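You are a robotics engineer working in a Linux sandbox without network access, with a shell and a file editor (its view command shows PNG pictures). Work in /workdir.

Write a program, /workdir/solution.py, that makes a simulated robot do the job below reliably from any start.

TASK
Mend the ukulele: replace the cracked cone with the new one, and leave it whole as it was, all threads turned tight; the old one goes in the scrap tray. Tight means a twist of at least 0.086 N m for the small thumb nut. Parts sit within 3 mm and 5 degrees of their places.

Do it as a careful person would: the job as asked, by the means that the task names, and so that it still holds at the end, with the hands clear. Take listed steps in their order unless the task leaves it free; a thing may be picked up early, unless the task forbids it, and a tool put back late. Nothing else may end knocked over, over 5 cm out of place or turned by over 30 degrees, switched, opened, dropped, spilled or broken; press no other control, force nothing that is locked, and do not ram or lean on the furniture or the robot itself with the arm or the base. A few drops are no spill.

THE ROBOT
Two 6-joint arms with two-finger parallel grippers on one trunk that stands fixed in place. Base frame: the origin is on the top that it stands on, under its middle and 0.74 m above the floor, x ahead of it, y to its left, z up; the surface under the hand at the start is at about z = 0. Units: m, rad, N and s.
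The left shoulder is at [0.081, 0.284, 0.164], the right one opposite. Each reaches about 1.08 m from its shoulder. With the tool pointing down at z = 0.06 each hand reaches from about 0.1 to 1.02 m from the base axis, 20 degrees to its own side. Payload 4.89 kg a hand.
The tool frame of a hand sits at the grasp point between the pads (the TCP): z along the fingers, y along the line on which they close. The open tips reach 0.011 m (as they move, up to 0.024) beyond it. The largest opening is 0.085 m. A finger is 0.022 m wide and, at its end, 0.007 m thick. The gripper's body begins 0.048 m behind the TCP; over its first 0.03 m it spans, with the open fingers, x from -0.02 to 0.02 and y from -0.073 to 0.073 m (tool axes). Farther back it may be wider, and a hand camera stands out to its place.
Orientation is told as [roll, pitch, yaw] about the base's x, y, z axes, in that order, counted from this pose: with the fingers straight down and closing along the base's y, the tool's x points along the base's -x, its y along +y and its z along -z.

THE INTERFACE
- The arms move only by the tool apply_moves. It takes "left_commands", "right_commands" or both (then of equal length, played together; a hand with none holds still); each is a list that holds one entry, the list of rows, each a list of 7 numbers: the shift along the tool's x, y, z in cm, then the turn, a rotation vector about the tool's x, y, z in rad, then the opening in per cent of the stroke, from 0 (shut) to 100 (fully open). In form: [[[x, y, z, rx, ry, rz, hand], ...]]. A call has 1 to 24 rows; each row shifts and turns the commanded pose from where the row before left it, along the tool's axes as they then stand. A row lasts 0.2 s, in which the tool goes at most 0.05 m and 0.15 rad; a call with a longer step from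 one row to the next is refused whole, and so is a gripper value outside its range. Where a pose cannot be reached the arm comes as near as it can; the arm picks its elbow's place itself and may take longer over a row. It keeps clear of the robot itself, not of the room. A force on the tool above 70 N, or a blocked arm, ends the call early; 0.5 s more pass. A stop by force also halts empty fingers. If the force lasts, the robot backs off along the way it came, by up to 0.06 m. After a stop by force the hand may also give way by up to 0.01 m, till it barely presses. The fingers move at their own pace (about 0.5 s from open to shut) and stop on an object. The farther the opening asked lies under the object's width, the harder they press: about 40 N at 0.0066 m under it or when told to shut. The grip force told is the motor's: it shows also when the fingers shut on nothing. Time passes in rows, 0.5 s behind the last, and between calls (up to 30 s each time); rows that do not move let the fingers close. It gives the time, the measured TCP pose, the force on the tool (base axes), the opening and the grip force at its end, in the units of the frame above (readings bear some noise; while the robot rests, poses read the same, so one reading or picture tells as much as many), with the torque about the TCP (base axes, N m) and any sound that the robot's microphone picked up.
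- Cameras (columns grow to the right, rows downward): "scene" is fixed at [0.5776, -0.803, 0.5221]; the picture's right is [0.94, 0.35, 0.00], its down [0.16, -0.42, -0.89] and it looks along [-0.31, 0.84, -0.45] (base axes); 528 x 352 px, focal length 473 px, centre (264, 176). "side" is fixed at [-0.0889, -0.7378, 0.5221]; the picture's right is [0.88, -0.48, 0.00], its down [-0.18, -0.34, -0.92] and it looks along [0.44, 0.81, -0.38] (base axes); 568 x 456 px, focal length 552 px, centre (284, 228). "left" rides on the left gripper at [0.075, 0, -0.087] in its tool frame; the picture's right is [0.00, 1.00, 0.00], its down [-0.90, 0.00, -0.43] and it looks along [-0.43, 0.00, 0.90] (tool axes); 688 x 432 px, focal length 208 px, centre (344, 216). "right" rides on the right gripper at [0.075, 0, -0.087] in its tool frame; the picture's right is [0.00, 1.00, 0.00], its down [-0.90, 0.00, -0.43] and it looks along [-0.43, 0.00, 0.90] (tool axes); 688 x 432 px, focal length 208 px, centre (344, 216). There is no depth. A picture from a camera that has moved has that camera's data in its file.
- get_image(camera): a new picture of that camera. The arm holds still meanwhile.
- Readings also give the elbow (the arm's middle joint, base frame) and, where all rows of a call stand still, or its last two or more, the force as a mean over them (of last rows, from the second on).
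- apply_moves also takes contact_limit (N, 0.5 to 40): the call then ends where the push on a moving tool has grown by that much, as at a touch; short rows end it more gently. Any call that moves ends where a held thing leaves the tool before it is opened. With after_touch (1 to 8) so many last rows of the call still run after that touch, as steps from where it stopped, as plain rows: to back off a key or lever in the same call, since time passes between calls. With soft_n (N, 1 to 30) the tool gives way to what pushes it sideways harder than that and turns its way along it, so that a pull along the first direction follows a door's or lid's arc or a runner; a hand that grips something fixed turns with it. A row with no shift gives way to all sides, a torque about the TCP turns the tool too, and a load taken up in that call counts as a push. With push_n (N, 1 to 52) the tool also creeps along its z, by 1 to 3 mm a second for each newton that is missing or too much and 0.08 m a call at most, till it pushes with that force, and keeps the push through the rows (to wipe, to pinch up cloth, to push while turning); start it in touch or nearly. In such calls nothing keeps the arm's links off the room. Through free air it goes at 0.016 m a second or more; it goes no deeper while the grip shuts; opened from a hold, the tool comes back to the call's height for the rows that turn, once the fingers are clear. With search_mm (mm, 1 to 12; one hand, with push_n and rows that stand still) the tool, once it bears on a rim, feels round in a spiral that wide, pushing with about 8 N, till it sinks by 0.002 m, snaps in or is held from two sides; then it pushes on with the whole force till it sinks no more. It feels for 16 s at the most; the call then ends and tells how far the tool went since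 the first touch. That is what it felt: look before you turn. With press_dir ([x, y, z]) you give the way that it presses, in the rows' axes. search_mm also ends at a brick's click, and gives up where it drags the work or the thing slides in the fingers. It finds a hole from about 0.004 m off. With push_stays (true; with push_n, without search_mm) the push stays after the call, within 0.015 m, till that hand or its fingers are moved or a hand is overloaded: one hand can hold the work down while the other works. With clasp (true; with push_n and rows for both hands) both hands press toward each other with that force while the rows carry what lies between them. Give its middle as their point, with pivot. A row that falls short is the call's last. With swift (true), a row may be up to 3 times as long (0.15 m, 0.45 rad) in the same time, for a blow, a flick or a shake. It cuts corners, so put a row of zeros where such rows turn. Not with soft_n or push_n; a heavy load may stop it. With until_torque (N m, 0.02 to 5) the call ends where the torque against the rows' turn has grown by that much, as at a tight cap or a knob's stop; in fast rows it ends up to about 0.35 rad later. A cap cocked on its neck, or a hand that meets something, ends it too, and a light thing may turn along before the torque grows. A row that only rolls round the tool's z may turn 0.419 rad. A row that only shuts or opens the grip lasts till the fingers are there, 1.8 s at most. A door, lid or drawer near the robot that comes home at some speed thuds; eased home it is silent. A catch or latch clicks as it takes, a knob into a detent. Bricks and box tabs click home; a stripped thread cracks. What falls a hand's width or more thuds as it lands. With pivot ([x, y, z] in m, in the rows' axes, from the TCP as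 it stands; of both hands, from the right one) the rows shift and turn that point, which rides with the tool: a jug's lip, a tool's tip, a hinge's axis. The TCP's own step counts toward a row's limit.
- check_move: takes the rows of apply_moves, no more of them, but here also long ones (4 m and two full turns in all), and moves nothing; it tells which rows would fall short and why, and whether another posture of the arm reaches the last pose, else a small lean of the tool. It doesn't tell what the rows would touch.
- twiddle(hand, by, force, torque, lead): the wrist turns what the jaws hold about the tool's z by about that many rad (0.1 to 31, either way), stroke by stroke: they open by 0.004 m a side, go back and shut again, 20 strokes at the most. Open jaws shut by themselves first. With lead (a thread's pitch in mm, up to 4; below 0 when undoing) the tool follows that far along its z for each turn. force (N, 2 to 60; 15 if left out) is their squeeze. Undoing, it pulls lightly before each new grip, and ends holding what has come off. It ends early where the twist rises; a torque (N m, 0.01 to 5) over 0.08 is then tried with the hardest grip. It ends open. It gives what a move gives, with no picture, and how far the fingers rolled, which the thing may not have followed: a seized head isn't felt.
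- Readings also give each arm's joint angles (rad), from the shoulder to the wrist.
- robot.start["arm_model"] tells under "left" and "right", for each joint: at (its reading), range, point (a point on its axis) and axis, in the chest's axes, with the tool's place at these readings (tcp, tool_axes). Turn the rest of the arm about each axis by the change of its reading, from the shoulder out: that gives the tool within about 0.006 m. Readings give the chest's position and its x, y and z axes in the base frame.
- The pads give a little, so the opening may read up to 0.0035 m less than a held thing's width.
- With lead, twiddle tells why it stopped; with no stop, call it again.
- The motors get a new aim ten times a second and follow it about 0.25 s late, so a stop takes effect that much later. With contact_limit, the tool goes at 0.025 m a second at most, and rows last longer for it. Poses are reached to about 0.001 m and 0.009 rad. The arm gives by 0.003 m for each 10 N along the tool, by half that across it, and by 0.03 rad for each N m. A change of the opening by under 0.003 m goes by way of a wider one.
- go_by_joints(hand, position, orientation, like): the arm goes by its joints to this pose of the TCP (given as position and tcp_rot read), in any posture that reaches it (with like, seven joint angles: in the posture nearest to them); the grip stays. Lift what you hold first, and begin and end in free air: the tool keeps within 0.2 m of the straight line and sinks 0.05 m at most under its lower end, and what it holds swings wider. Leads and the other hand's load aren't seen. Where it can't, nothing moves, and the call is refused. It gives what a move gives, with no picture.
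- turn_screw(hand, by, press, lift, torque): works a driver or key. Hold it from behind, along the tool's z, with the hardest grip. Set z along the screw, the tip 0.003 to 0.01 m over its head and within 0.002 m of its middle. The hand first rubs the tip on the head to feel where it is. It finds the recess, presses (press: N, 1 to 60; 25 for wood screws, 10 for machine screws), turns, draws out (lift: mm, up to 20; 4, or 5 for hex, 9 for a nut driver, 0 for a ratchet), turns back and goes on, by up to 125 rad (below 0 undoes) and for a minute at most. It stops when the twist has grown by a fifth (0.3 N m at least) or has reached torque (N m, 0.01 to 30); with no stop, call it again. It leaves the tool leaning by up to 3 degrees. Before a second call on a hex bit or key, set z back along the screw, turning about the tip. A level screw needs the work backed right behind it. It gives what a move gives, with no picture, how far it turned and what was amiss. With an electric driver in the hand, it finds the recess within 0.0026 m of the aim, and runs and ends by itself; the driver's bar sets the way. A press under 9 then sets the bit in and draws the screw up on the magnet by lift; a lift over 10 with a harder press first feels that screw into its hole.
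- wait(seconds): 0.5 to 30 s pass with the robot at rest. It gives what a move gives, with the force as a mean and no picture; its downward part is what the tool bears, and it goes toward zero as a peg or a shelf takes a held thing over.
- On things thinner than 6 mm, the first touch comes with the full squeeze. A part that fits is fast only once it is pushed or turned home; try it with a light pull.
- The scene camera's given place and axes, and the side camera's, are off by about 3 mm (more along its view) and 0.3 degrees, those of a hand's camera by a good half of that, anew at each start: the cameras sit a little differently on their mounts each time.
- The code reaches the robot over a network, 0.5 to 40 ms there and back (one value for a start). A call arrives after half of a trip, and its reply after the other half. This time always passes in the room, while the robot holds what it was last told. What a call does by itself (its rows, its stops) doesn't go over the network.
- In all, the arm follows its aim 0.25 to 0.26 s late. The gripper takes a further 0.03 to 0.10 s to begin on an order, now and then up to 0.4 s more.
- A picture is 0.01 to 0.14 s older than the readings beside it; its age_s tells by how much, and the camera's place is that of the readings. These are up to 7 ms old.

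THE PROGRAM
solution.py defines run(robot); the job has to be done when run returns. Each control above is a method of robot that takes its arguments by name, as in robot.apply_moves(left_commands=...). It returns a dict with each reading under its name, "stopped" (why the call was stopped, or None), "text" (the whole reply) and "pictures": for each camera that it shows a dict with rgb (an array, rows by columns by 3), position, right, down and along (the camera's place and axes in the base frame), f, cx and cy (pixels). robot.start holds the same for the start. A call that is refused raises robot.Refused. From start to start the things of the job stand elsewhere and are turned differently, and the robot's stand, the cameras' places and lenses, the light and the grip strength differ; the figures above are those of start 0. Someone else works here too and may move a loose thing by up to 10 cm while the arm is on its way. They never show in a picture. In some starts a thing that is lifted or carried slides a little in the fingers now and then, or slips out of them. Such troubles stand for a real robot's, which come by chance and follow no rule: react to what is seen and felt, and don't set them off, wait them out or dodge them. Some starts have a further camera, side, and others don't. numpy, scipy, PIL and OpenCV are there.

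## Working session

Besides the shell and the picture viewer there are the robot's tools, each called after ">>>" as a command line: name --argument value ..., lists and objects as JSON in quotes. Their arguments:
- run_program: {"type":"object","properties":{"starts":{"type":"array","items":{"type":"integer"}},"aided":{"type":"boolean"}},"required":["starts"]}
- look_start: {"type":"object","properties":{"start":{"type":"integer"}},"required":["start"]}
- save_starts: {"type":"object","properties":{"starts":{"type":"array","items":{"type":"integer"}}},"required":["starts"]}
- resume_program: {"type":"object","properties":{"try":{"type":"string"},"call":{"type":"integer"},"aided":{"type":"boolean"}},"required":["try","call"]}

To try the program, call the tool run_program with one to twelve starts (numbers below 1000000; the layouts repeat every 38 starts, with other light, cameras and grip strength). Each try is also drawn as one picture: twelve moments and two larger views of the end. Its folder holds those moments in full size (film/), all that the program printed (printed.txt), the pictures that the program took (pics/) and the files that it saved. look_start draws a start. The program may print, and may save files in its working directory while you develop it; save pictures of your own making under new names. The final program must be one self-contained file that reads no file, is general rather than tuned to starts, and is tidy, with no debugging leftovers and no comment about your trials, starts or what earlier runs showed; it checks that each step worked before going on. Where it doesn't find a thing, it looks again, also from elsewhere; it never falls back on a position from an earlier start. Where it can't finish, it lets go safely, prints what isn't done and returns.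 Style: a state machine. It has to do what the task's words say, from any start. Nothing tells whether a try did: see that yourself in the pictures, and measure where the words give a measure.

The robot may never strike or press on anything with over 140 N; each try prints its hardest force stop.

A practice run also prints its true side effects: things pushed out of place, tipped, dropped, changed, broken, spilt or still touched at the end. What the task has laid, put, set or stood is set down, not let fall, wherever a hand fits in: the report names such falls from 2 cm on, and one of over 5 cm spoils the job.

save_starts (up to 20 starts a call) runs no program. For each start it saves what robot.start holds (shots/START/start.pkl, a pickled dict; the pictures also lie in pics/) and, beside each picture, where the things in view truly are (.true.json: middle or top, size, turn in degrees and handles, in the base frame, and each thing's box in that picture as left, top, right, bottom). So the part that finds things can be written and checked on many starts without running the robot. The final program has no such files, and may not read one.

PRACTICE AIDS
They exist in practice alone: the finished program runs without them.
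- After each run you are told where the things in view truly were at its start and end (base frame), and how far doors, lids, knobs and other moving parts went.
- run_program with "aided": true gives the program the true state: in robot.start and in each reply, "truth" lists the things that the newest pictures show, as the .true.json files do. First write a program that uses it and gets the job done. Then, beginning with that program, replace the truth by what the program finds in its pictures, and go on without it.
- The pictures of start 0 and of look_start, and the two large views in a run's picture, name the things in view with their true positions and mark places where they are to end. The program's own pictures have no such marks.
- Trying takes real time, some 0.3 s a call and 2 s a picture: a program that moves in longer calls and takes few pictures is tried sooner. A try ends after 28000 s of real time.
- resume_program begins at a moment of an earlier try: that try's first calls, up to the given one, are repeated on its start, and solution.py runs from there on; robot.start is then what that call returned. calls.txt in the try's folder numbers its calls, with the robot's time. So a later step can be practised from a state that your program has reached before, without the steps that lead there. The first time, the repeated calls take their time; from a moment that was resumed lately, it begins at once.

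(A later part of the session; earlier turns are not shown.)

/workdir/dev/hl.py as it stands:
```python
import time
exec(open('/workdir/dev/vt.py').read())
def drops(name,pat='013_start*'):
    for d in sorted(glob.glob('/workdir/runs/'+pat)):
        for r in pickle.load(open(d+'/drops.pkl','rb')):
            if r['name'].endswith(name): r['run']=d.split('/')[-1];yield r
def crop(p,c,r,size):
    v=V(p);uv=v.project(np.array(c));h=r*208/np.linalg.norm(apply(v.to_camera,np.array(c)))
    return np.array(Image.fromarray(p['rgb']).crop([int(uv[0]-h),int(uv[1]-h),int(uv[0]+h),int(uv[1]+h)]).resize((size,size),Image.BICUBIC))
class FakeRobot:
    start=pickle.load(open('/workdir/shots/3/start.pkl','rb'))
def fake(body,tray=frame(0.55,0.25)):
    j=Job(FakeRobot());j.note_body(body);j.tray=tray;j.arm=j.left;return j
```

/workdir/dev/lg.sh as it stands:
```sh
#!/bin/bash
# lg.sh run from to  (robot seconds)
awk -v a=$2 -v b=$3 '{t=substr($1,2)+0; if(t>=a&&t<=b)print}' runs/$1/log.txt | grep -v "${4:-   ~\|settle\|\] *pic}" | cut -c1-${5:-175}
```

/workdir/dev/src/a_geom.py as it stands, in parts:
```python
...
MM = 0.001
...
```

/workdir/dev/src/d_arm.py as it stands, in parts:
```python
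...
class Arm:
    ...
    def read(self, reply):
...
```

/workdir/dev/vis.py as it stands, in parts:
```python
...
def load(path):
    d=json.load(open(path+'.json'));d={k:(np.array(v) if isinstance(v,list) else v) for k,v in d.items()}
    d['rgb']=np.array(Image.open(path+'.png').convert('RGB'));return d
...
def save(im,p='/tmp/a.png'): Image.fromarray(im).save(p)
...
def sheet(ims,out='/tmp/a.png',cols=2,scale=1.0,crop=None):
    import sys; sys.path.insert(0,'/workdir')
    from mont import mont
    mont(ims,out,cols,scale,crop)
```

```bash
cd /workdir; for s in 19 25 26; do echo "--- $s"; grep -m1 -B14 -A14 TROUBLE runs/015_start$s/log.txt | cut -c1-200; done
```

```text
--- 19
[707 c169]  shut -> None <254.3 -17.6 115.6|1 0.1 -0.2> F[0.2, 0.0, 0.9] gap16.1
[707 c170]  pic 25 <254.3 -17.6 115.6|1 0.1 -0.2>
[707 c170]    see PLATE <254.2 -17.8 73.0|1 0.0 0.0> s0.87 TRUE(254 -18 f73 y1 t0)
[707 c170]  take cover plate <-0.0 0.0 -42.6|0 -0.1 0.2> 0.0160 -> None <-0.0 0.0 -42.6|0 -0.1 0.2>
[707 c170] > set_down <459.0 452.2 0.0|1 0.0 0.0>
[707 c170]  > carry <459.1 452.3 50.6|1 0.1 -0.2>
[707 c170]   way (0 0 22) (34 100 23) (61 203 8) (87 292 -27) (133 387 -27) (205 470 -28)
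[709 c171]      ~ <254.2 -17.7 94.7|1 0.0 0.0> TRUE(254 -17 f95 y1 t0) gap16.1
[715 c172]      ~ <292.5 94.1 97.0|1 0.0 0.0> TRUE(292 94 f97 y1 t0) gap16.1
[720 c173]      ~ <319.9 201.4 71.6|1 0.0 0.0> TRUE(320 201 f72 y1 t0) gap16.1
[725 c174]      ~ <351.9 299.3 47.1|1 0.0 0.0> TRUE(352 299 f47 y1 t0) gap16.1
[730 c175]      ~ <411.7 402.7 46.8|1 0.0 0.0> TRUE(412 403 f47 y1 t0) gap16.1
[733 c176]   STOP stopped in row 12 (left hand): the arm was blocked (forearm on something outside); the commanded pose is now the measured one
[733 c176]      ~ <445.9 439.0 46.3|1 -0.0 0.1> TRUE(446 439 f46 y0 t0) gap16.1
[733 c176]   !! TROUBLE carry something is in the way of the left hand
[733 c176] > recover
[733 c176] ===== strip 2
[733 c176] > set_down <459.0 452.2 0.0|1 0.0 0.0>
[733 c176]  > carry <459.1 452.3 50.6|1 0.1 -0.2>
[733 c176]   way (192 457 -21) (195 460 -21) (197 462 -21) (200 465 -21) (202 467 -21) (205 470 -22)
[735 c177]      ~ <445.4 438.8 52.1|1 0.1 0.1> TRUE(446 439 f52 y0 t0) gap16.1
[736 c178]   STOP stopped in row 2 (left hand): the arm was blocked (forearm on something outside); the commanded pose is now the measured one
[736 c178]      ~ <445.7 438.6 51.6|1 0.1 0.1> TRUE(446 439 f51 y0 t0) gap16.1
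[736 c178]   !! TROUBLE carry something is in the way of the left hand
[736 c178] > recover
[736 c178] ===== strip 3
[736 c178] > set_down <459.0 452.2 0.0|1 0.0 0.0>
[736 c178]  > carry <459.1 452.3 50.6|1 0.1 -0.2>
[736 c178]   way (192 456 -15) (195 459 -15) (197 462 -15) (200 464 -15) (202 467 -15) (205 470 -16)
--- 25
[728 c183]  shut -> None <353.4 31.9 115.7|1 -0.2 -0.1> F[0.8, 0.6, 0.0] gap16.0
[728 c184]  pic 27 <353.4 31.9 115.7|1 -0.2 -0.1>
[728 c184]    see PLATE <353.5 31.9 73.0|1 0.0 0.0> s0.92 TRUE(354 32 f73 y1 t0)
[728 c184]  take cover plate <-0.1 0.0 -42.7|0 0.2 0.1> 0.0160 -> None <-0.1 0.0 -42.7|0 0.2 0.1>
[728 c184] > set_down <589.5 511.8 0.0|0 0.0 0.0>
[728 c184]  > carry <589.4 511.8 50.7|0 -0.2 -0.1>
[728 c184]   way (-1 0 22) (32 107 23) (49 221 6) (70 317 -27) (125 412 -27) (235 480 -28)
[730 c185]      ~ <353.1 31.3 94.8|1 -0.0 0.1> TRUE(354 31 f95 y1 t0) gap16.0
[735 c186]      ~ <386.4 145.6 96.7|1 -0.0 0.1> TRUE(387 145 f97 y1 t0) gap16.0
[740 c187]      ~ <403.1 255.3 70.5|1 -0.0 0.1> TRUE(403 255 f70 y1 t0) gap16.0
[746 c188]      ~ <426.7 356.5 45.4|1 -0.0 0.1> TRUE(427 356 f46 y1 t0) gap16.0
[751 c189]      ~ <488.7 455.9 45.6|1 0.0 0.0> TRUE(489 456 f45 y1 t0) gap16.0
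[755 c190]   STOP stopped in row 16 (left hand): the arm was blocked (forearm on something outside); the commanded pose is now the measured one
[755 c190]      ~ <544.7 492.6 45.4|0 0.1 0.0> TRUE(545 492 f45 y0 t0) gap16.0
[755 c190]   !! TROUBLE carry something is in the way of the left hand
[755 c190] > recover
[755 c190] ===== strip 2
[755 c190] > set_down <589.5 511.8 0.0|0 0.0 0.0>
[755 c190]  > carry <589.4 511.8 50.7|0 -0.2 -0.1>
[755 c190]   way (191 461 -21) (200 465 -21) (209 469 -21) (217 472 -21) (226 476 -21) (235 480 -22)
[756 c191]      ~ <544.3 492.4 51.3|0 0.1 0.1> TRUE(545 493 f51 y0 t0) gap16.0
[757 c192]   STOP stopped in row 3 (left hand): the arm was blocked (forearm on something outside); the commanded pose is now the measured one
[757 c192]      ~ <546.6 491.7 52.4|0 0.2 0.0> TRUE(547 492 f52 y0 t0) gap16.0
[757 c192]   !! TROUBLE carry something is in the way of the left hand
[757 c192] > recover
[757 c192] ===== strip 3
[757 c192] > set_down <589.5 511.8 0.0|0 0.0 0.0>
[757 c192]  > carry <589.4 511.8 50.7|0 -0.2 -0.1>
[757 c192]   way (193 460 -15) (202 464 -15) (210 468 -15) (218 472 -15) (227 476 -15) (235 480 -16)
--- 26
[705 c167]  shut -> None <254.9 -18.8 115.5|1 -0.3 0.1> F[0.0, 0.4, 0.3] gap16.0
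[705 c168]  pic 25 <254.9 -18.8 115.5|1 -0.3 0.1>
[705 c168]    see PLATE <255.2 -18.6 73.0|1 0.0 0.0> s0.88 TRUE(255 -19 f73 y1 t0)
[705 c168]  take cover plate <0.0 0.1 -42.5|-0 0.3 -0.1> 0.0160 -> None <0.0 0.1 -42.5|-0 0.3 -0.1>
[705 c168] > set_down <460.4 461.5 0.0|0 0.0 0.0>
[705 c168]  > carry <460.2 461.3 50.5|0 -0.3 0.1>
[705 c168]   way (-0 -0 22) (34 102 23) (60 207 6) (87 298 -27) (132 395 -27) (205 480 -28)
[707 c169]      ~ <254.9 -18.2 94.9|1 0.1 0.1> TRUE(255 -18 f95 y1 t0) gap16.0
[712 c170]      ~ <292.2 94.1 96.5|1 0.1 0.1> TRUE(293 94 f97 y1 t0) gap16.0
[718 c171]      ~ <318.5 195.1 63.3|1 0.1 0.1> TRUE(319 195 f63 y1 t0) gap16.0
[723 c172]      ~ <351.0 303.1 46.4|1 0.1 0.1> TRUE(351 303 f46 y1 t0) gap16.0
[728 c173]      ~ <409.0 407.2 47.1|1 0.1 0.1> TRUE(409 407 f47 y1 t0) gap16.0
[732 c174]   STOP stopped in row 12 (left hand): the arm was blocked (forearm on something outside); the commanded pose is now the measured one
[732 c174]      ~ <440.5 429.4 46.3|0 0.3 -0.0> TRUE(441 429 f46 y0 t0) gap16.0
[732 c174]   !! TROUBLE carry something is in the way of the left hand
[732 c174] > recover
[732 c174] ===== strip 2
[732 c174] > set_down <460.4 461.5 0.0|0 0.0 0.0>
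[732 c174]  > carry <460.2 461.3 50.5|0 -0.3 0.1>
[732 c174]   way (185 448 -21) (189 454 -21) (193 461 -21) (197 467 -21) (201 473 -21) (205 480 -22)
[733 c175]      ~ <440.5 429.6 52.5|0 0.3 -0.0> TRUE(441 429 f52 y0 t0) gap16.0
[734 c176]   STOP stopped in row 5 (left hand): the arm was blocked (forearm on something outside); the commanded pose is now the measured one
[734 c176]      ~ <447.3 440.4 52.2|0 0.3 -0.0> TRUE(448 440 f52 y0 t0) gap16.0
[734 c176]   !! TROUBLE carry something is in the way of the left hand
[734 c176] > recover
[734 c176] ===== strip 3
[734 c176] > set_down <460.4 461.5 0.0|0 0.0 0.0>
[734 c176]  > carry <460.2 461.3 50.5|0 -0.3 0.1>
[734 c176]   way (192 459 -15) (195 463 -15) (197 467 -15) (200 471 -15) (202 476 -15) (205 480 -16)
```

```bash
cd /workdir; grep -m1 -B16 -A30 TROUBLE runs/015_start3/log.txt | cut -c1-230
```

```text
[843 c262]  settle <78.9 270.1 59.6|90 0.0 0.0> 0.0007 -> None <78.7 270.7 59.7|90 0.2 0.3> F[0.2, -0.9, 0.3] gap52.2
[845 c263]  feel_to <78.9 270.1 43.6|90 0.0 0.0> 4.0000 0.0020 -> False <78.8 269.8 43.2|90 0.0 -0.3> F[0.2, -0.3, -0.5] gap52.2
[845 c263]  settle <78.9 270.1 43.6|90 0.0 0.0> 0.0005 -> None <78.8 269.8 43.2|90 0.0 -0.3> F[0.2, -0.3, -0.5] gap52.2
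[846 c264]  shut -> None <78.8 269.8 43.3|90 0.0 -0.3> F[0.1, -0.1, -0.1] gap38.8
[846 c265]  pic 44 <78.8 269.8 43.3|90 0.0 -0.3>
[846 c265]    see CONE <79.0 270.1 0.0|0 0.0 0.0> s0.72 TRUE(79 270 f0 y168 t0)
[846 c265]  take new cone <0.3 -0.0 -43.3|-90 0.3 -0.0> 0.0400 -> None <0.3 -0.0 -43.3|0 -0.0 0.3>
[846 c265] > seat
[846 c265]  > carry <304.7 -19.0 119.3|90 0.0 -0.3>
[848 c266]      ~ <78.7 270.0 8.0|90 0.0 0.0> TRUE(79 270 f8 y168 t0) gap38.8
[850 c267]       ~ <85.0 221.0 7.8|90 0.0 0.0> TRUE(85 221 f8 y168 t0) gap38.8
[850 c267]   feel_to <84.7 221.0 51.3|90 0.0 -0.3> 5.0000 0.0050 -> False <84.8 220.7 51.1|90 0.0 -0.3> F[0.2, -0.6, -1.0] gap38.8
[850 c267]   way (-220 239 -28) (-152 211 -27) (-120 151 9) (-101 88 9) (-68 28 19) (-0 -0 20)
[852 c268]      ~ <84.8 220.9 44.9|90 0.0 0.0> TRUE(85 221 f45 y167 t0) gap38.8
[858 c269]   STOP stopped in row 24 (right hand): the held thing left the tool; the commanded pose is now the measured one
[858 c269]      ~ <175.7 156.6 53.2|90 -0.1 -0.0> TRUE(174 164 f-2 y166 t3) gap0.1
[858 c269]   !! TROUBLE carry the part left the fingers
[858 c269] > recover
[861 c271] ===== rebuild 3
[861 c271] > find new cone
[861 c271]  > search new cone
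[879 c279]   STOP stopped in row 18 (left hand): the arm was blocked (forearm on something outside); the commanded pose is now the measured one
[879 c279]   !! TROUBLE search the left arm was stopped on its way
[879 c279] > recover
[879 c279] ===== rebuild 4
[879 c279] > find new cone
[879 c279]  > search new cone
[880 c280]   STOP stopped in row 2 (left hand): the arm was blocked (forearm on something outside); the commanded pose is now the measured one
[880 c280]   !! TROUBLE search the left arm was stopped on its way
[880 c280] > recover
[880 c280] ===== rebuild 5
[880 c280] > find new cone
[880 c280]  > search new cone
[881 c281]   STOP stopped in row 2 (left hand): the arm was blocked (forearm on something outside); the commanded pose is now the measured one
[881 c281]   !! TROUBLE search the left arm was stopped on its way
[881 c281] > recover
[881 c281] ===== rebuild 6
[881 c281] > find new cone
[881 c281]  > search new cone
[882 c282]   STOP stopped in row 2 (left hand): the arm was blocked (forearm on something outside); the commanded pose is now the measured one
[882 c282]   !! TROUBLE search the left arm was stopped on its way
[882 c282] > recover
[882 c282] ===== rebuild 7
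[882 c282] > find new cone
[882 c282]  > search new cone
[883 c283]   STOP stopped in row 2 (left hand): the arm was blocked (forearm on something outside); the commanded pose is now the measured one
[883 c283]   !! TROUBLE search the left arm was stopped on its way
```

```bash
cd /workdir; ls runs/015_start26/film | head -30; python - <<'E'
from PIL import Image
ims=[Image.open(f'runs/015_start{s}/film.png').crop((0,600,640,1000)) for s in (19,25,26,3)]
o=Image.new('RGB',(1280,800))
for i,im in enumerate(ims): o.paste(im,((i%2)*640,(i//2)*400))
o.save('/tmp/a.png')
E
```

```text
00_0s.png
01_14s.png
02_29s.png
03_39s.png
04_50s.png
05_195s.png
06_308s.png
07_419s.png
08_529s.png
09_632s.png
10_702s.png
11_761s.png
```

View /tmp/a.png

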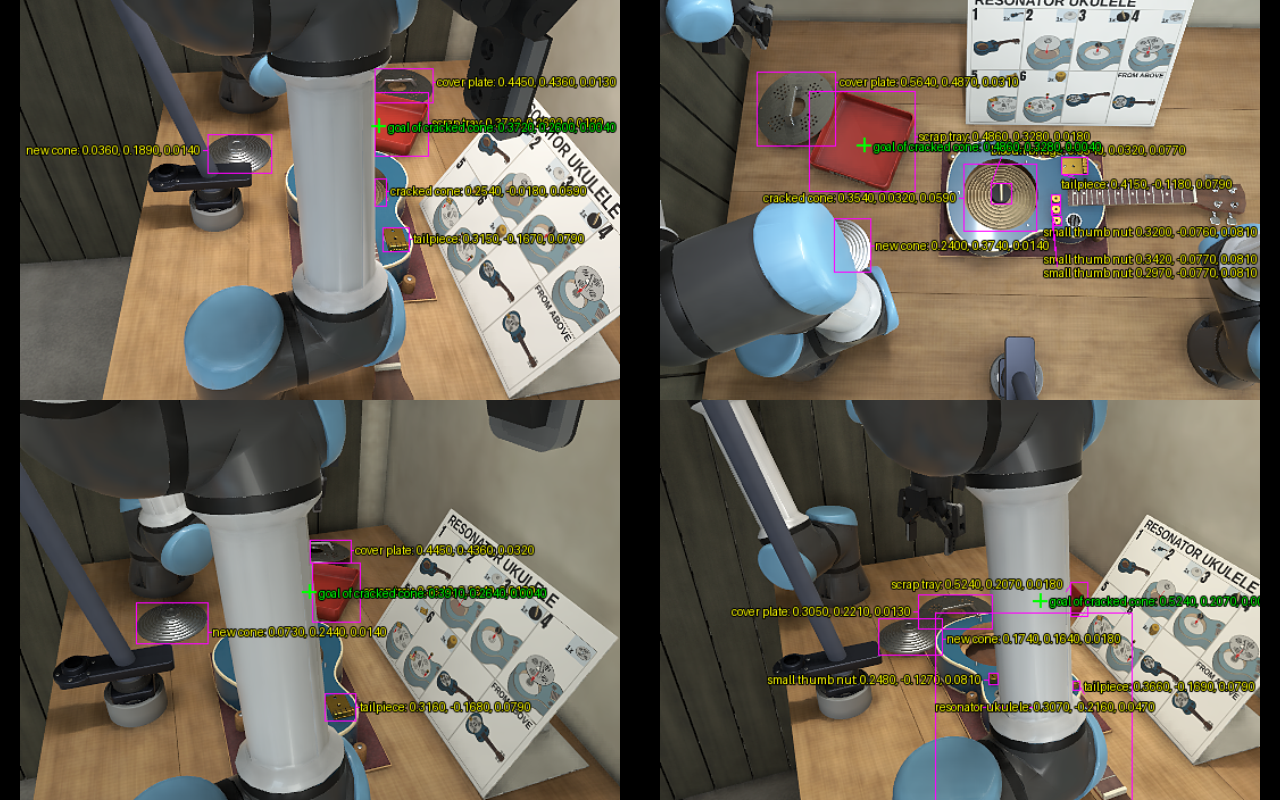

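```bash
cd /workdir; sed -n 266,282p runs/015_start3/calls.txt | cut -c1-200; ls runs/015_start3 runs/015_start3/film; python - <<'E'
import pickle,numpy as np
s=pickle.load(open('shots/3/start.pkl','rb'))
print(s['arm_model']['left']);print(s['left_elbow'],s['left_position'])
E
grep -B3 -A3 '^.8[67][0-9]' runs/015_start3/log.txt | cut -c1-150 | tail -20; cat dev/lay.py | head -30
```

```text
266 842.1 s get_image
267 842.9 s apply_moves
268 845.2 s apply_moves
269 846.3 s apply_moves
270 846.3 s get_image
271 847.5 s apply_moves
272 850.0 s apply_moves
273 852.3 s apply_moves
274 858.5 s apply_moves
275 859.8 s apply_moves
276 861.0 s apply_moves
277 862.7 s apply_moves
278 866.8 s apply_moves
279 869.3 s apply_moves
280 870.6 s apply_moves
281 872.1 s apply_moves
282 874.2 s apply_moves
runs/015_start3:
calls.txt
film
film.png
log.txt
p001.pkl
p002.pkl
p003.pkl
p004.pkl
p005.pkl
p006.pkl
p007.pkl
p008.pkl
p009.pkl
p010.pkl
p011.pkl
p012.pkl
p013.pkl
p014.pkl
p015.pkl
p016.pkl
p017.pkl
p018.pkl
p019.pkl
p020.pkl
p021.pkl
p022.pkl
p023.pkl
p024.pkl
p025.pkl
p026.pkl
p027.pkl
p028.pkl
p029.pkl
p030.pkl
p031.pkl
p032.pkl
p033.pkl
p034.pkl
p035.pkl
p036.pkl
p037.pkl
p038.pkl
p039.pkl
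p040.pkl
p041.pkl
p042.pkl
p043.pkl
p044.pkl
pics
printed.txt
solution.py

runs/015_start3/film:
00_0s.png
01_13s.png
02_33s.png
03_44s.png
04_189s.png
05_242s.png
06_387s.png
07_520s.png
08_625s.png
09_694s.png
10_815s.png
11_891s.png
{'at': [0.08709, -0.07941, 0.0, 1.71967, 1.64026, 1.57062, 0.08709], 'range': [[-2.96706, 2.96706], [-1.65806, 1.95477], [0.0, 0.0], [0.03491, 2.86234], [-1.15192, 4.76475], [-2.96706, 2.96706], [-3.05433, 3.05433]], 'point': [[0.06, 0.42, 0.0], [0.048, 0.2825, 0.0], [0.048, 0.2825, 0.0], [0.0258, 0.416, 0.4237], [0.4154, 0.3819, 0.3965], [0.4043, 0.2554, 0.3965], [0.5039, 0.2467, 0.2965]], 'axis': [[0.0, 0.0, -1.0], [0.0871, 0.9962, 0.0], [0.0, 0.0, 0.0], [0.0871, 0.9962, 0.0], [-0.0871, -0.9962, 0.0], [0.9962, -0.0871, 0.0], [0.0, 0.0001, 1.0]], 'slides': [False, False, False, False, False, False, False], 'tcp': [0.5039, 0.2467, 0.1544], 'tool_axes': [[-1.0, 0.0, 0.0], [0.0, 1.0, -0.0001], [0.0, -0.0001, -1.0]]}
[0.0264, 0.4208, 0.5882] [0.5038, 0.2466, 0.3184]
[858 c269]      ~ <175.7 156.6 53.2|90 -0.1 -0.0> TRUE(174 164 f-2 y166 t3) gap0.1
[858 c269]   !! TROUBLE carry the part left the fingers
[858 c269] > recover
[861 c271] ===== rebuild 3
[861 c271] > find new cone
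[861 c271]  > search new cone
[879 c279]   STOP stopped in row 18 (left hand): the arm was blocked (forearm on something outside); the commanded pose is now the measured one
[879 c279]   !! TROUBLE search the left arm was stopped on its way
[879 c279] > recover
[879 c279] ===== rebuild 4
[879 c279] > find new cone
[879 c279]  > search new cone
[880 c280]   STOP stopped in row 2 (left hand): the arm was blocked (forearm on something outside); the commanded pose is now the measured one
[880 c280]   !! TROUBLE search the left arm was stopped on its way
[880 c280] > recover
import json,glob,os,numpy as np
def layout(s):
    th={}
    for f in glob.glob(f'/workdir/shots/{s}/pics/*.true.json'):
        for t in json.load(open(f))['things']:
            if 'centre' in t: th[t['name']]=t
    return th
STARTS=[s for s in range(38) if s!=36]
```

```bash
cd /workdir; python - <<'E'
from PIL import Image
a=Image.open('runs/015_start3/film.png');print(a.size)
o=Image.new('RGB',(1280,600))
o.paste(a.crop((640,600,1280,1000)),(0,0))
b=Image.open('runs/015_start19/film.png');o.paste(b.crop((640,600,1280,1000)),(640,0))
o.paste(a.crop((0,400,1280,600)),(0,400));o.save('/tmp/a.png')
E
```

```text
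(1280, 1000)
```

View /tmp/a.png

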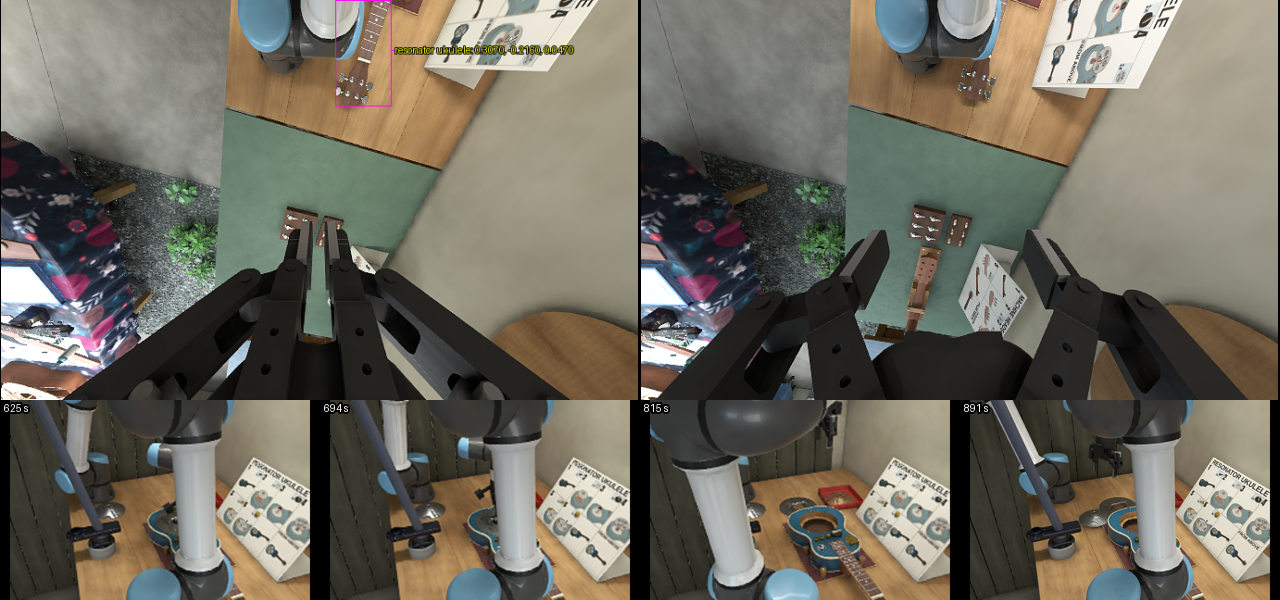

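```bash
cd /workdir; grep -n 'near nut' runs/015_start27/log.txt | sed -n '8,12p' | cut -c1-100;  awk '/finish tail nut/{n++} n>=2' runs/015_start27/log.txt | grep -v '\] *pic\|settle\|BODY' | cut -c1-165 | head -120
```

```text
834:[1934 c745] find near nut -> None <198.1 -126.3 73.0|1 0.0 0.0>TRUE(198 -126 f73 y0 t0)
835:[1934 c745] > pick near nut
836:[1934 c745]  choose_grip near nut -> (<198.1 -126.3 100.3|0 0.0 0.0> 0.0180 False) 
845:[1940 c752]  take near nut <-0.4 0.1 -27.6|1 0.1 0.4> 0.0180 -> None <-0.4 0.1 -27.6|0 0.1 0.4>
890:[1983 c780] > straddle near nut
[1929 c741] > finish tail nut
[1929 c741] ===== screw 1
[1929 c741] > find near nut
[1934 c745]    see NUT <198.1 -126.3 73.0|1 0.0 0.0> s0.86 TRUE(198 -126 f73 y0 t0)
[1934 c745] find near nut -> None <198.1 -126.3 73.0|1 0.0 0.0>TRUE(198 -126 f73 y0 t0)
[1934 c745] > pick near nut
[1934 c745]  choose_grip near nut -> (<198.1 -126.3 100.3|0 0.0 0.0> 0.0180 False) 
[1936 c748]    see NUT <198.0 -126.2 73.0|1 0.0 0.0> s0.77 TRUE(198 -126 f73 y0 t0)
[1939 c750]  feel_to <198.0 -126.2 100.3|0 0.0 0.0> 4.0000 0.0020 -> False <198.1 -125.7 100.4|0 -0.1 -0.4> F[-0.5, 0.4, 0.2] gap30.7
[1940 c751]  shut -> None <198.1 -125.7 100.6|0 -0.1 -0.4> F[0.2, 0.3, 0.0] gap18.1
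[1940 c752]    see NUT <197.8 -125.7 73.0|1 0.0 0.0> s0.62 TRUE(198 -126 f73 y0 t0)
[1940 c752]  take near nut <-0.4 0.1 -27.6|1 0.1 0.4> 0.0180 -> None <-0.4 0.1 -27.6|0 0.1 0.4>
[1940 c752] > seat
[1940 c752]  > carry <190.2 -69.4 112.6|0 -0.1 -0.4>
[1940 c752]   way (-57 -109 8) (-53 -97 8) (-50 -85 10) (-51 -75 17) (-55 -64 19) (-65 -53 19)
[1941 c753]      ~ <197.3 -125.5 80.2|-0 0.0 -0.0> TRUE(198 -126 f80 y0 t0) gap18.1
[1945 c754]      ~ <189.3 -70.5 92.4|-0 0.0 -0.0> TRUE(190 -71 f92 y0 t0) gap18.1
[1945 c756]      ~ <189.6 -69.6 92.5|-0 0.0 -0.0> TRUE(190 -70 f92 y0 t0) gap18.1
[1946 c757]       ~ <190.7 -69.4 86.2|-0 0.0 -0.0> TRUE(191 -69 f86 y0 t0) gap18.1
[1946 c757]   feel_to <190.1 -69.6 112.6|0 -0.1 -0.4> 3.0000 0.0030 -> False <191.0 -69.4 113.8|0 -0.1 -0.4> F[-0.2, 0.6, 0.6] gap18.1
[1947 c758]       ~ <190.4 -70.1 85.0|-0 0.0 -0.0> TRUE(191 -70 f85 y0 t0) gap18.1
[1948 c759]       ~ <189.4 -69.3 85.8|-0 0.0 -0.0> TRUE(190 -69 f86 y0 t0) gap18.1
[1949 c760]       ~ <190.5 -69.6 85.5|-0 0.0 -0.0> TRUE(191 -70 f85 y0 t0) gap18.1
[1949 c761]       ~ <190.3 -69.4 84.5|-0 0.0 -0.0> TRUE(191 -70 f84 y0 t0) gap18.1
[1950 c762]       ~ <190.3 -69.4 84.6|-0 0.0 -0.0> TRUE(191 -70 f84 y0 t0) gap18.1
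[1951 c763]       ~ <190.3 -69.4 84.5|-0 0.0 -0.0> TRUE(191 -70 f84 y0 t0) gap18.1
[1952 c764]       ~ <189.3 -70.7 85.2|-0 0.0 -0.0> TRUE(190 -71 f85 y0 t0) gap18.1
[1952 c765]       ~ <189.5 -69.1 86.1|-0 0.0 -0.0> TRUE(190 -69 f86 y0 t0) gap18.1
[1953 c766]       ~ <190.3 -68.8 84.7|-0 0.0 -0.0> TRUE(191 -69 f85 y0 t0) gap18.1
[1954 c767]       ~ <190.2 -70.0 84.6|-0 0.0 -0.0> TRUE(191 -70 f85 y0 t0) gap18.1
[1955 c768]       ~ <189.0 -70.7 81.9|-0 0.0 -0.0> TRUE(190 -71 f82 y0 t0) gap18.1
[1955 c768]   feel_to <190.1 -69.6 98.6|0 -0.1 -0.4> -> True <189.3 -70.7 109.5|0 -0.1 -0.4> F[0.0, -0.6, 1.6] gap18.1
[1955 c768]  lower <190.1 -69.6 106.6|0 -0.1 -0.4> 0.0060 -> 0.0029 <-0.4 0.1 -27.6|0 0.1 0.4>
[1956 c769]     ~ <188.4 -70.7 86.5|-0 0.0 -0.0> TRUE(189 -71 f86 y0 t0) gap18.1
[1957 c771]      ~ <189.8 -69.6 86.4|-0 0.0 -0.0> TRUE(190 -70 f86 y0 t0) gap18.1
[1958 c772]       ~ <190.0 -69.4 85.1|-0 0.0 -0.0> TRUE(190 -70 f85 y0 t0) gap18.1
[1958 c772]   feel_to <190.1 -69.9 112.6|0 -0.1 -0.4> 3.0000 0.0030 -> False <190.3 -69.4 112.7|0 -0.1 -0.4> F[-0.6, -0.3, -1.5] gap18.1
[1958 c773]       ~ <189.9 -69.4 84.0|-0 0.0 -0.0> TRUE(190 -70 f84 y0 t0) gap18.1
[1959 c774]       ~ <190.0 -69.3 85.1|-0 0.0 -0.0> TRUE(190 -70 f85 y0 t0) gap18.1
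[1960 c775]       ~ <190.1 -71.3 85.6|-0 0.0 -0.0> TRUE(190 -71 f85 y0 t0) gap18.1
[1961 c776]       ~ <189.9 -70.0 85.3|-0 0.0 -0.0> TRUE(190 -70 f85 y0 t0) gap18.1
[1962 c777]       ~ <189.2 -69.7 79.3|-0 0.0 -0.0> TRUE(190 -70 f79 y-2 t0) gap18.1
[1962 c777]   feel_to <190.1 -69.9 98.6|0 -0.1 -0.4> -> True <189.5 -69.7 106.9|0 -0.1 -0.4> F[-0.5, 0.7, -5.6] gap18.1
[1962 c777]  lower <190.1 -69.9 106.6|0 -0.1 -0.4> 0.0060 -> 0.0003 <-0.4 0.1 -27.6|0 0.1 0.4>
[1962 c777] seat -> True 
[1981 c778]  STOP the grip shut on nothing
[1981 c778] twiddle 6.2832 15 0.2000 -> (the grip shut on nothing 3.6650) <190.2 -70.5 116.7|-30 -0.2 0.0> F[0.2, -0.5, 0.4] gap0.0
[1983 c780] ===== screw 2
[1983 c780] > straddle near nut
[1989 c786]  feel_to <189.9 -70.2 105.0|0 0.0 0.0> 5.0000 0.0030 -> True <188.0 -70.0 113.0|-0 -0.1 0.0> F[0.1, -0.1, -0.1] gap30.0
[1989 c786]  !! TROUBLE straddle the fingers did not get round the near nut
[1989 c786] > recover
[1992 c789] ===== screw 3
[1992 c789] > straddle near nut
[1998 c794]  feel_to <189.9 -70.1 105.0|0 0.0 0.0> 5.0000 0.0030 -> True <189.2 -70.4 112.9|-0 -0.1 0.0> F[-0.2, -0.2, 0.7] gap30.1
[1998 c794]  !! TROUBLE straddle the fingers did not get round the near nut
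[1998 c794] > recover
[2002 c797] ===== screw 4
[2002 c797] > straddle near nut
[2008 c803]  feel_to <189.7 -70.2 105.0|0 0.0 0.0> 5.0000 0.0030 -> True <188.9 -70.3 112.9|0 0.1 -0.2> F[-0.1, 0.9, -0.3] gap30.1
[2008 c803]  !! TROUBLE straddle the fingers did not get round the near nut
[2008 c803] > recover
[2012 c806] ===== screw 5
[2012 c806] > straddle near nut
[2017 c810]  feel_to <189.9 -70.2 105.0|0 0.0 0.0> 5.0000 0.0030 -> False <190.1 -69.7 105.3|-0 0.2 0.4> F[0.5, -0.5, -0.3] gap29.8
[2044 c821]  STOP the grip shut on nothing
[2044 c821] twiddle 6.2832 15 0.2000 -> (the grip shut on nothing 3.6650) <190.4 -71.0 105.7|-30 -0.4 -0.0> F[-1.0, 0.0, 0.7] gap0.0
[2046 c823] ===== screw 6
[2046 c823] > straddle near nut
[2052 c829]  feel_to <189.9 -70.1 104.7|0 0.0 0.0> 5.0000 0.0030 -> False <190.2 -69.9 105.4|-0 0.0 0.0> F[0.8, -0.3, 0.7] gap30.0
[2061 c840]  STOP the jaws are shut, and hold nothing
[2061 c840] twiddle 6.2832 15 0.2000 -> (the jaws are shut, and hold nothing 0.0000) <189.7 -70.1 105.9|0 0.1 -0.0> F[-0.1, 0.3, 0.5] gap0.0
[2063 c842] ===== screw 7
[2063 c842] > straddle near nut
[2066 c845]  feel_to <189.8 -69.9 104.7|0 0.0 0.0> 5.0000 0.0030 -> False <190.6 -69.1 105.9|0 0.1 0.1> F[-1.1, 0.1, 0.1] gap30.1
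[2072 c851]  STOP the jaws are shut, and hold nothing
[2072 c851] twiddle 6.2832 15 0.2000 -> (the jaws are shut, and hold nothing 0.0000) <189.6 -69.2 105.8|0 0.1 0.1> F[0.6, 0.0, -0.1] gap0.0
[2074 c853] ===== screw 8
[2074 c853] > straddle near nut
[2078 c858]  feel_to <189.8 -69.9 104.7|0 0.0 0.0> 5.0000 0.0030 -> False <189.4 -70.2 105.6|0 0.0 0.0> F[-0.1, -0.6, 0.5] gap29.7
[2087 c867]  STOP the jaws are shut, and hold nothing
[2087 c867] twiddle 6.2832 15 0.2000 -> (the jaws are shut, and hold nothing 0.0000) <189.7 -69.5 105.9|0 0.0 0.0> F[0.3, 0.7, -0.2] gap0.0
[2089 c869] ===== screw 9
[2089 c869] > straddle near nut
[2092 c873]  feel_to <190.0 -70.0 104.7|0 0.0 0.0> 5.0000 0.0030 -> False <188.1 -70.0 105.8|0 0.0 0.0> F[0.1, -0.1, -0.1] gap30.0
[2096 c876]  STOP the jaws are shut, and hold nothing
[2096 c876] twiddle 6.2832 15 0.2000 -> (the jaws are shut, and hold nothing 0.0000) <189.5 -69.8 105.8|0 0.0 0.0> F[0.7, -0.5, 0.6] gap0.1
[2098 c878] ===== screw 10
[2098 c878] > straddle near nut
[2102 c883]  feel_to <190.0 -70.0 104.7|0 0.0 0.0> 5.0000 0.0030 -> False <189.1 -70.7 104.6|0 0.0 0.0> F[-0.8, 1.0, 0.4] gap29.8
[2112 c894]  STOP the jaws are shut, and hold nothing
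[2112 c894] twiddle 6.2832 15 0.2000 -> (the jaws are shut, and hold nothing 0.0000) <189.6 -68.9 106.3|0 0.0 0.0> F[0.1, 1.9, 0.7] gap0.0
[2114 c896] ===== screw 11
[2114 c896] > straddle near nut
[2118 c900]  feel_to <190.1 -70.2 104.7|0 0.0 0.0> 5.0000 0.0030 -> False <190.1 -70.3 104.6|0 0.0 0.0> F[-0.1, 0.1, -0.2] gap30.0
[2120 c901]  STOP the jaws are shut, and hold nothing
[2120 c901] twiddle 6.2832 15 0.2000 -> (the jaws are shut, and hold nothing 0.0000) <189.9 -69.8 105.9|0 0.0 0.0> F[-0.5, -0.4, 0.4] gap0.0
[2122 c903] ===== screw 12
[2122 c903] > straddle near nut
[2126 c907]  feel_to <190.1 -70.1 104.7|0 0.0 0.0> 5.0000 0.0030 -> False <190.5 -70.8 102.0|-0 0.0 0.0> F[-0.7, 0.0, 0.0] gap29.9
[2135 c918]  STOP the jaws are shut, and hold nothing
[2135 c918] twiddle 6.2832 15 0.2000 -> (the jaws are shut, and hold nothing 0.0000) <190.4 -69.4 105.9|0 0.0 0.0> F[0.0, 0.4, -0.5] gap0.0
[2137 c920] > withdraw
```

```bash
cd /workdir; dev/lg.sh 015_start27 1955 2046 'settle\|   ~' | grep pic; cat > /tmp/t3.py <<'E'
exec(open('/workdir/dev/hl.py').read())
import sys
run=sys.argv[1];ims=[]
c=np.array(eval(sys.argv[2]))*MM
for n in sys.argv[4:]:
    p=pickle.load(open(f'/workdir/runs/{run}/p{int(n):03d}.pkl','rb'))
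    print(n,[(t['name'][-6:],t['centre'],t['foot_top_z'],t['yaw'],t['tilt']) for t in p['truth'] or [] if 'centre' in t and np.linalg.norm(np.array(t['centre'][:2])-c[:2])<0.06 and 'uku' not in t['name']])
    ims.append(crop(p,c,float(sys.argv[3])*MM,320))
sheet(ims,4)
E
grep -n 'def sheet' -A8 dev/vis.py; grep -c . runs/015_start27/log.txt; grep twiddle runs/015_start27/log.txt | tail -42 | head -32 | cut -c1-150
```

```text
[1956 c770]  pic 114 <188.7 -70.7 114.1|0 -0.1 -0.4>
[1986 c783]  pic 115 <190.6 -69.9 125.1|-0 -0.1 0.0>
[1996 c792]  pic 116 <190.7 -70.7 124.7|-0 -0.1 0.0>
[2005 c800]  pic 117 <190.6 -70.7 125.3|-0 -0.1 0.0>
[2015 c809]  pic 118 <189.3 -70.1 125.2|-0 0.1 -0.2>
26:def sheet(ims,out='/tmp/a.png',cols=2,scale=1.0,crop=None):
27-    import sys; sys.path.insert(0,'/workdir')
28-    from mont import mont
29-    mont(ims,out,cols,scale,crop)
985
[127 c51]  twiddle -25 30 0.6000 -> ( 17.2790) <190.5 -71.3 103.5|90 -0.2 0.3> F[0.5, 0.2, 0.0] gap26.4
[195 c52]  twiddle -25 30 0.6000 -> ( 15.7080) <190.4 -72.2 104.6|89 0.5 0.4> F[-0.6, -0.4, 0.3] gap27.8
[225 c53]  twiddle -25 30 0.6000 -> (it has come off its thread and is still held 6.2830) <189.8 -71.8 108.8|89 0.6 0.3> F[0.5, -0.1, -0.2] gap17.9
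[312 c77]  twiddle -25 30 0.6000 -> ( 14.4860) <256.4 64.4 113.3|110 -0.5 0.2> F[-0.5, 0.1, -0.8] gap27.6
[382 c78]  twiddle -25 30 0.6000 -> ( 15.7080) <256.8 64.6 113.7|110 -0.2 0.8> F[0.1, 0.6, 0.1] gap26.7
[437 c79]  twiddle -25 30 0.6000 -> (it has come off its thread and is still held 12.5660) <257.2 64.8 118.6|110 -0.1 0.5> F[0.2, -1.1, 0.1] gap18.0
[546 c110]  twiddle -25 30 0.6000 -> ( 17.4530) <322.0 -70.7 102.4|100 -0.3 -0.3> F[-0.1, 0.5, -0.2] gap27.3
[615 c111]  twiddle -25 30 0.6000 -> ( 15.7080) <321.8 -69.9 104.5|100 -0.5 0.3> F[-0.2, -0.8, 1.1] gap26.8
[644 c112]  twiddle -25 30 0.6000 -> (it has come off its thread and is still held 6.2830) <321.6 -70.3 109.4|100 -0.1 0.5> F[-0.6, 0.1, -0.4] gap18.1
[1458 c638] twiddle 6.2832 15 0.2000 -> ( 6.2830) <322.3 -69.0 106.2|-180 0.6 0.6> F[0.1, 0.8, -0.4] gap27.8
[1485 c641] twiddle 6.2832 15 0.2000 -> ( 6.2830) <321.0 -68.8 104.8|180 0.5 0.7> F[0.2, -0.1, 0.3] gap27.8
[1511 c642] twiddle 6.2832 15 0.2000 -> ( 6.2830) <321.7 -68.1 104.0|179 0.3 0.7> F[-0.3, 0.4, 0.2] gap27.8
[1538 c643] twiddle 6.2832 15 0.2000 -> ( 6.2830) <321.3 -67.9 103.2|179 0.2 0.4> F[0.3, 0.5, 0.0] gap27.2
[1564 c644] twiddle 6.2832 15 0.2000 -> ( 6.2830) <321.5 -67.9 102.2|179 -0.1 0.2> F[-0.6, -0.8, -0.2] gap26.5
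[1592 c648] twiddle 6.2832 15 0.2000 -> ( 6.2830) <321.4 -67.6 102.7|179 -0.5 -0.1> F[0.2, -1.0, -0.1] gap26.5
[1624 c649] twiddle 6.2832 15 0.2000 -> (the twist at the wrist rose to the torque asked for 3.5430) <321.7 -67.5 100.4|-27 0.1 -0.3> F[-1.3, 0.4, -0.
[1675 c670] twiddle 6.2832 15 0.2000 -> (the twist at the wrist rose to the torque asked for 3.5600) <321.5 -67.4 101.9|-31 -0.5 0.0> F[0.5, -0.2, 0.1
[1702 c691] twiddle 6.2832 15 0.2000 -> (the twist at the wrist rose to the torque asked for 0.0170) <321.1 -67.5 101.3|-1 0.3 0.0> F[-0.4, 1.2, -0.3]
[1752 c716] twiddle 6.2832 15 0.2000 -> ( 6.2830) <252.6 67.0 113.3|180 0.2 0.0> F[-1.2, 0.0, -0.4] gap27.7
[1780 c720] twiddle 6.2832 15 0.2000 -> ( 6.2830) <252.1 67.1 114.2|180 0.4 0.2> F[0.9, -0.2, -0.2] gap27.7
[1805 c721] twiddle 6.2832 15 0.2000 -> ( 6.2830) <253.2 67.3 113.5|180 0.7 0.5> F[-0.3, 0.3, -0.1] gap26.8
[1830 c722] twiddle 6.2832 15 0.2000 -> ( 6.2830) <252.9 67.5 113.2|179 0.4 0.8> F[0.0, 1.2, -0.2] gap26.8
[1856 c723] twiddle 6.2832 15 0.2000 -> ( 6.2830) <252.6 67.6 112.5|179 0.1 1.1> F[0.5, 0.7, 0.1] gap27.5
[1882 c724] twiddle 6.2832 15 0.2000 -> ( 6.2830) <253.3 67.4 112.4|179 0.0 1.0> F[-0.3, -0.8, 0.6] gap27.5
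[1903 c725] twiddle 6.2832 15 0.2000 -> (the twist at the wrist rose to the torque asked for 0.6630) <253.0 67.4 111.7|13 0.4 -1.0> F[-0.5, -0.6, 0.1]
[1922 c735] twiddle 6.2832 15 0.2000 -> (the twist at the wrist rose to the torque asked for 0.2970) <252.9 67.4 112.6|-20 0.0 -0.1> F[0.6, 0.4, -0.2]
[1981 c778] twiddle 6.2832 15 0.2000 -> (the grip shut on nothing 3.6650) <190.2 -70.5 116.7|-30 -0.2 0.0> F[0.2, -0.5, 0.4] gap0.0
[2044 c821] twiddle 6.2832 15 0.2000 -> (the grip shut on nothing 3.6650) <190.4 -71.0 105.7|-30 -0.4 -0.0> F[-1.0, 0.0, 0.7] gap0.0
[2061 c840] twiddle 6.2832 15 0.2000 -> (the jaws are shut, and hold nothing 0.0000) <189.7 -70.1 105.9|0 0.1 -0.0> F[-0.1, 0.3, 0.5] gap0.0
[2072 c851] twiddle 6.2832 15 0.2000 -> (the jaws are shut, and hold nothing 0.0000) <189.6 -69.2 105.8|0 0.1 0.1> F[0.6, 0.0, -0.1] gap0.0
[2087 c867] twiddle 6.2832 15 0.2000 -> (the jaws are shut, and hold nothing 0.0000) <189.7 -69.5 105.9|0 0.0 0.0> F[0.3, 0.7, -0.2] gap0.0
[2096 c876] twiddle 6.2832 15 0.2000 -> (the jaws are shut, and hold nothing 0.0000) <189.5 -69.8 105.8|0 0.0 0.0> F[0.7, -0.5, 0.6] gap0.1
```

```bash
cd /workdir; sed -i 's/sheet(ims,4)/sheet(ims,cols=4)/' /tmp/t3.py; python /tmp/t3.py 015_start27 '(190,-70,85)' 40 114 115 116 118; dev/lg.sh 015_start27 1940 2046 'XX' | grep -v '~' | grep 'settle\|BODY' | cut -c1-150 | head
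```

```text
114 [('mb nut', [0.189, -0.071, 0.094], [0.086, 0.101], -90.0, 0)]
115 [('mb nut', [0.2, -0.078, 0.084], [0.071, 0.097], 57.0, 90)]
116 [('mb nut', [0.2, -0.079, 0.084], [0.071, 0.096], 57.0, 90)]
118 [('mb nut', [0.2, -0.075, 0.084], [0.073, 0.095], 60.0, 90)]
[1945 c755]    see BODY <254.8 -16.4 73.0|1 0.0 0.0> s0.81 
[1945 c756]  settle <190.1 -69.6 120.0|0 -0.1 -0.4> 0.0007 -> None <189.9 -69.6 120.1|0 -0.1 -0.4> F[-0.2, 0.5, -0.4] gap18.1
[1954 c767]   settle <190.1 -69.6 112.6|0 -0.1 -0.4> -> None <190.5 -70.0 112.2|0 -0.1 -0.4> F[-0.5, -0.5, 0.1] gap18.1
[1956 c770]    see BODY <254.8 -16.6 73.0|1 0.0 0.0> s0.82 
[1957 c771]  settle <190.1 -69.9 114.1|0 -0.1 -0.4> 0.0007 -> None <190.1 -69.6 114.0|0 -0.1 -0.4> F[-0.9, -0.1, -0.3] gap18.1
[1961 c776]   settle <190.1 -69.9 112.6|0 -0.1 -0.4> -> None <190.2 -70.0 112.9|0 -0.1 -0.4> F[0.1, -0.2, -0.1] gap18.1
[1986 c783]    see BODY <254.9 -16.9 73.0|1 0.0 0.0> s0.82 
[1987 c785]  settle <189.9 -70.2 125.0|0 0.0 0.0> 0.0007 -> None <189.7 -70.7 124.9|-0 -0.1 0.0> F[0.8, -0.6, 0.2] gap30.0
[1996 c792]    see BODY <254.9 -16.7 73.0|1 0.0 0.0> s0.83 
[1996 c793]  settle <189.9 -70.1 125.0|0 0.0 0.0> 0.0007 -> None <189.9 -70.6 123.6|0 0.4 0.0> F[-0.4, 0.7, 0.2] gap30.1
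```

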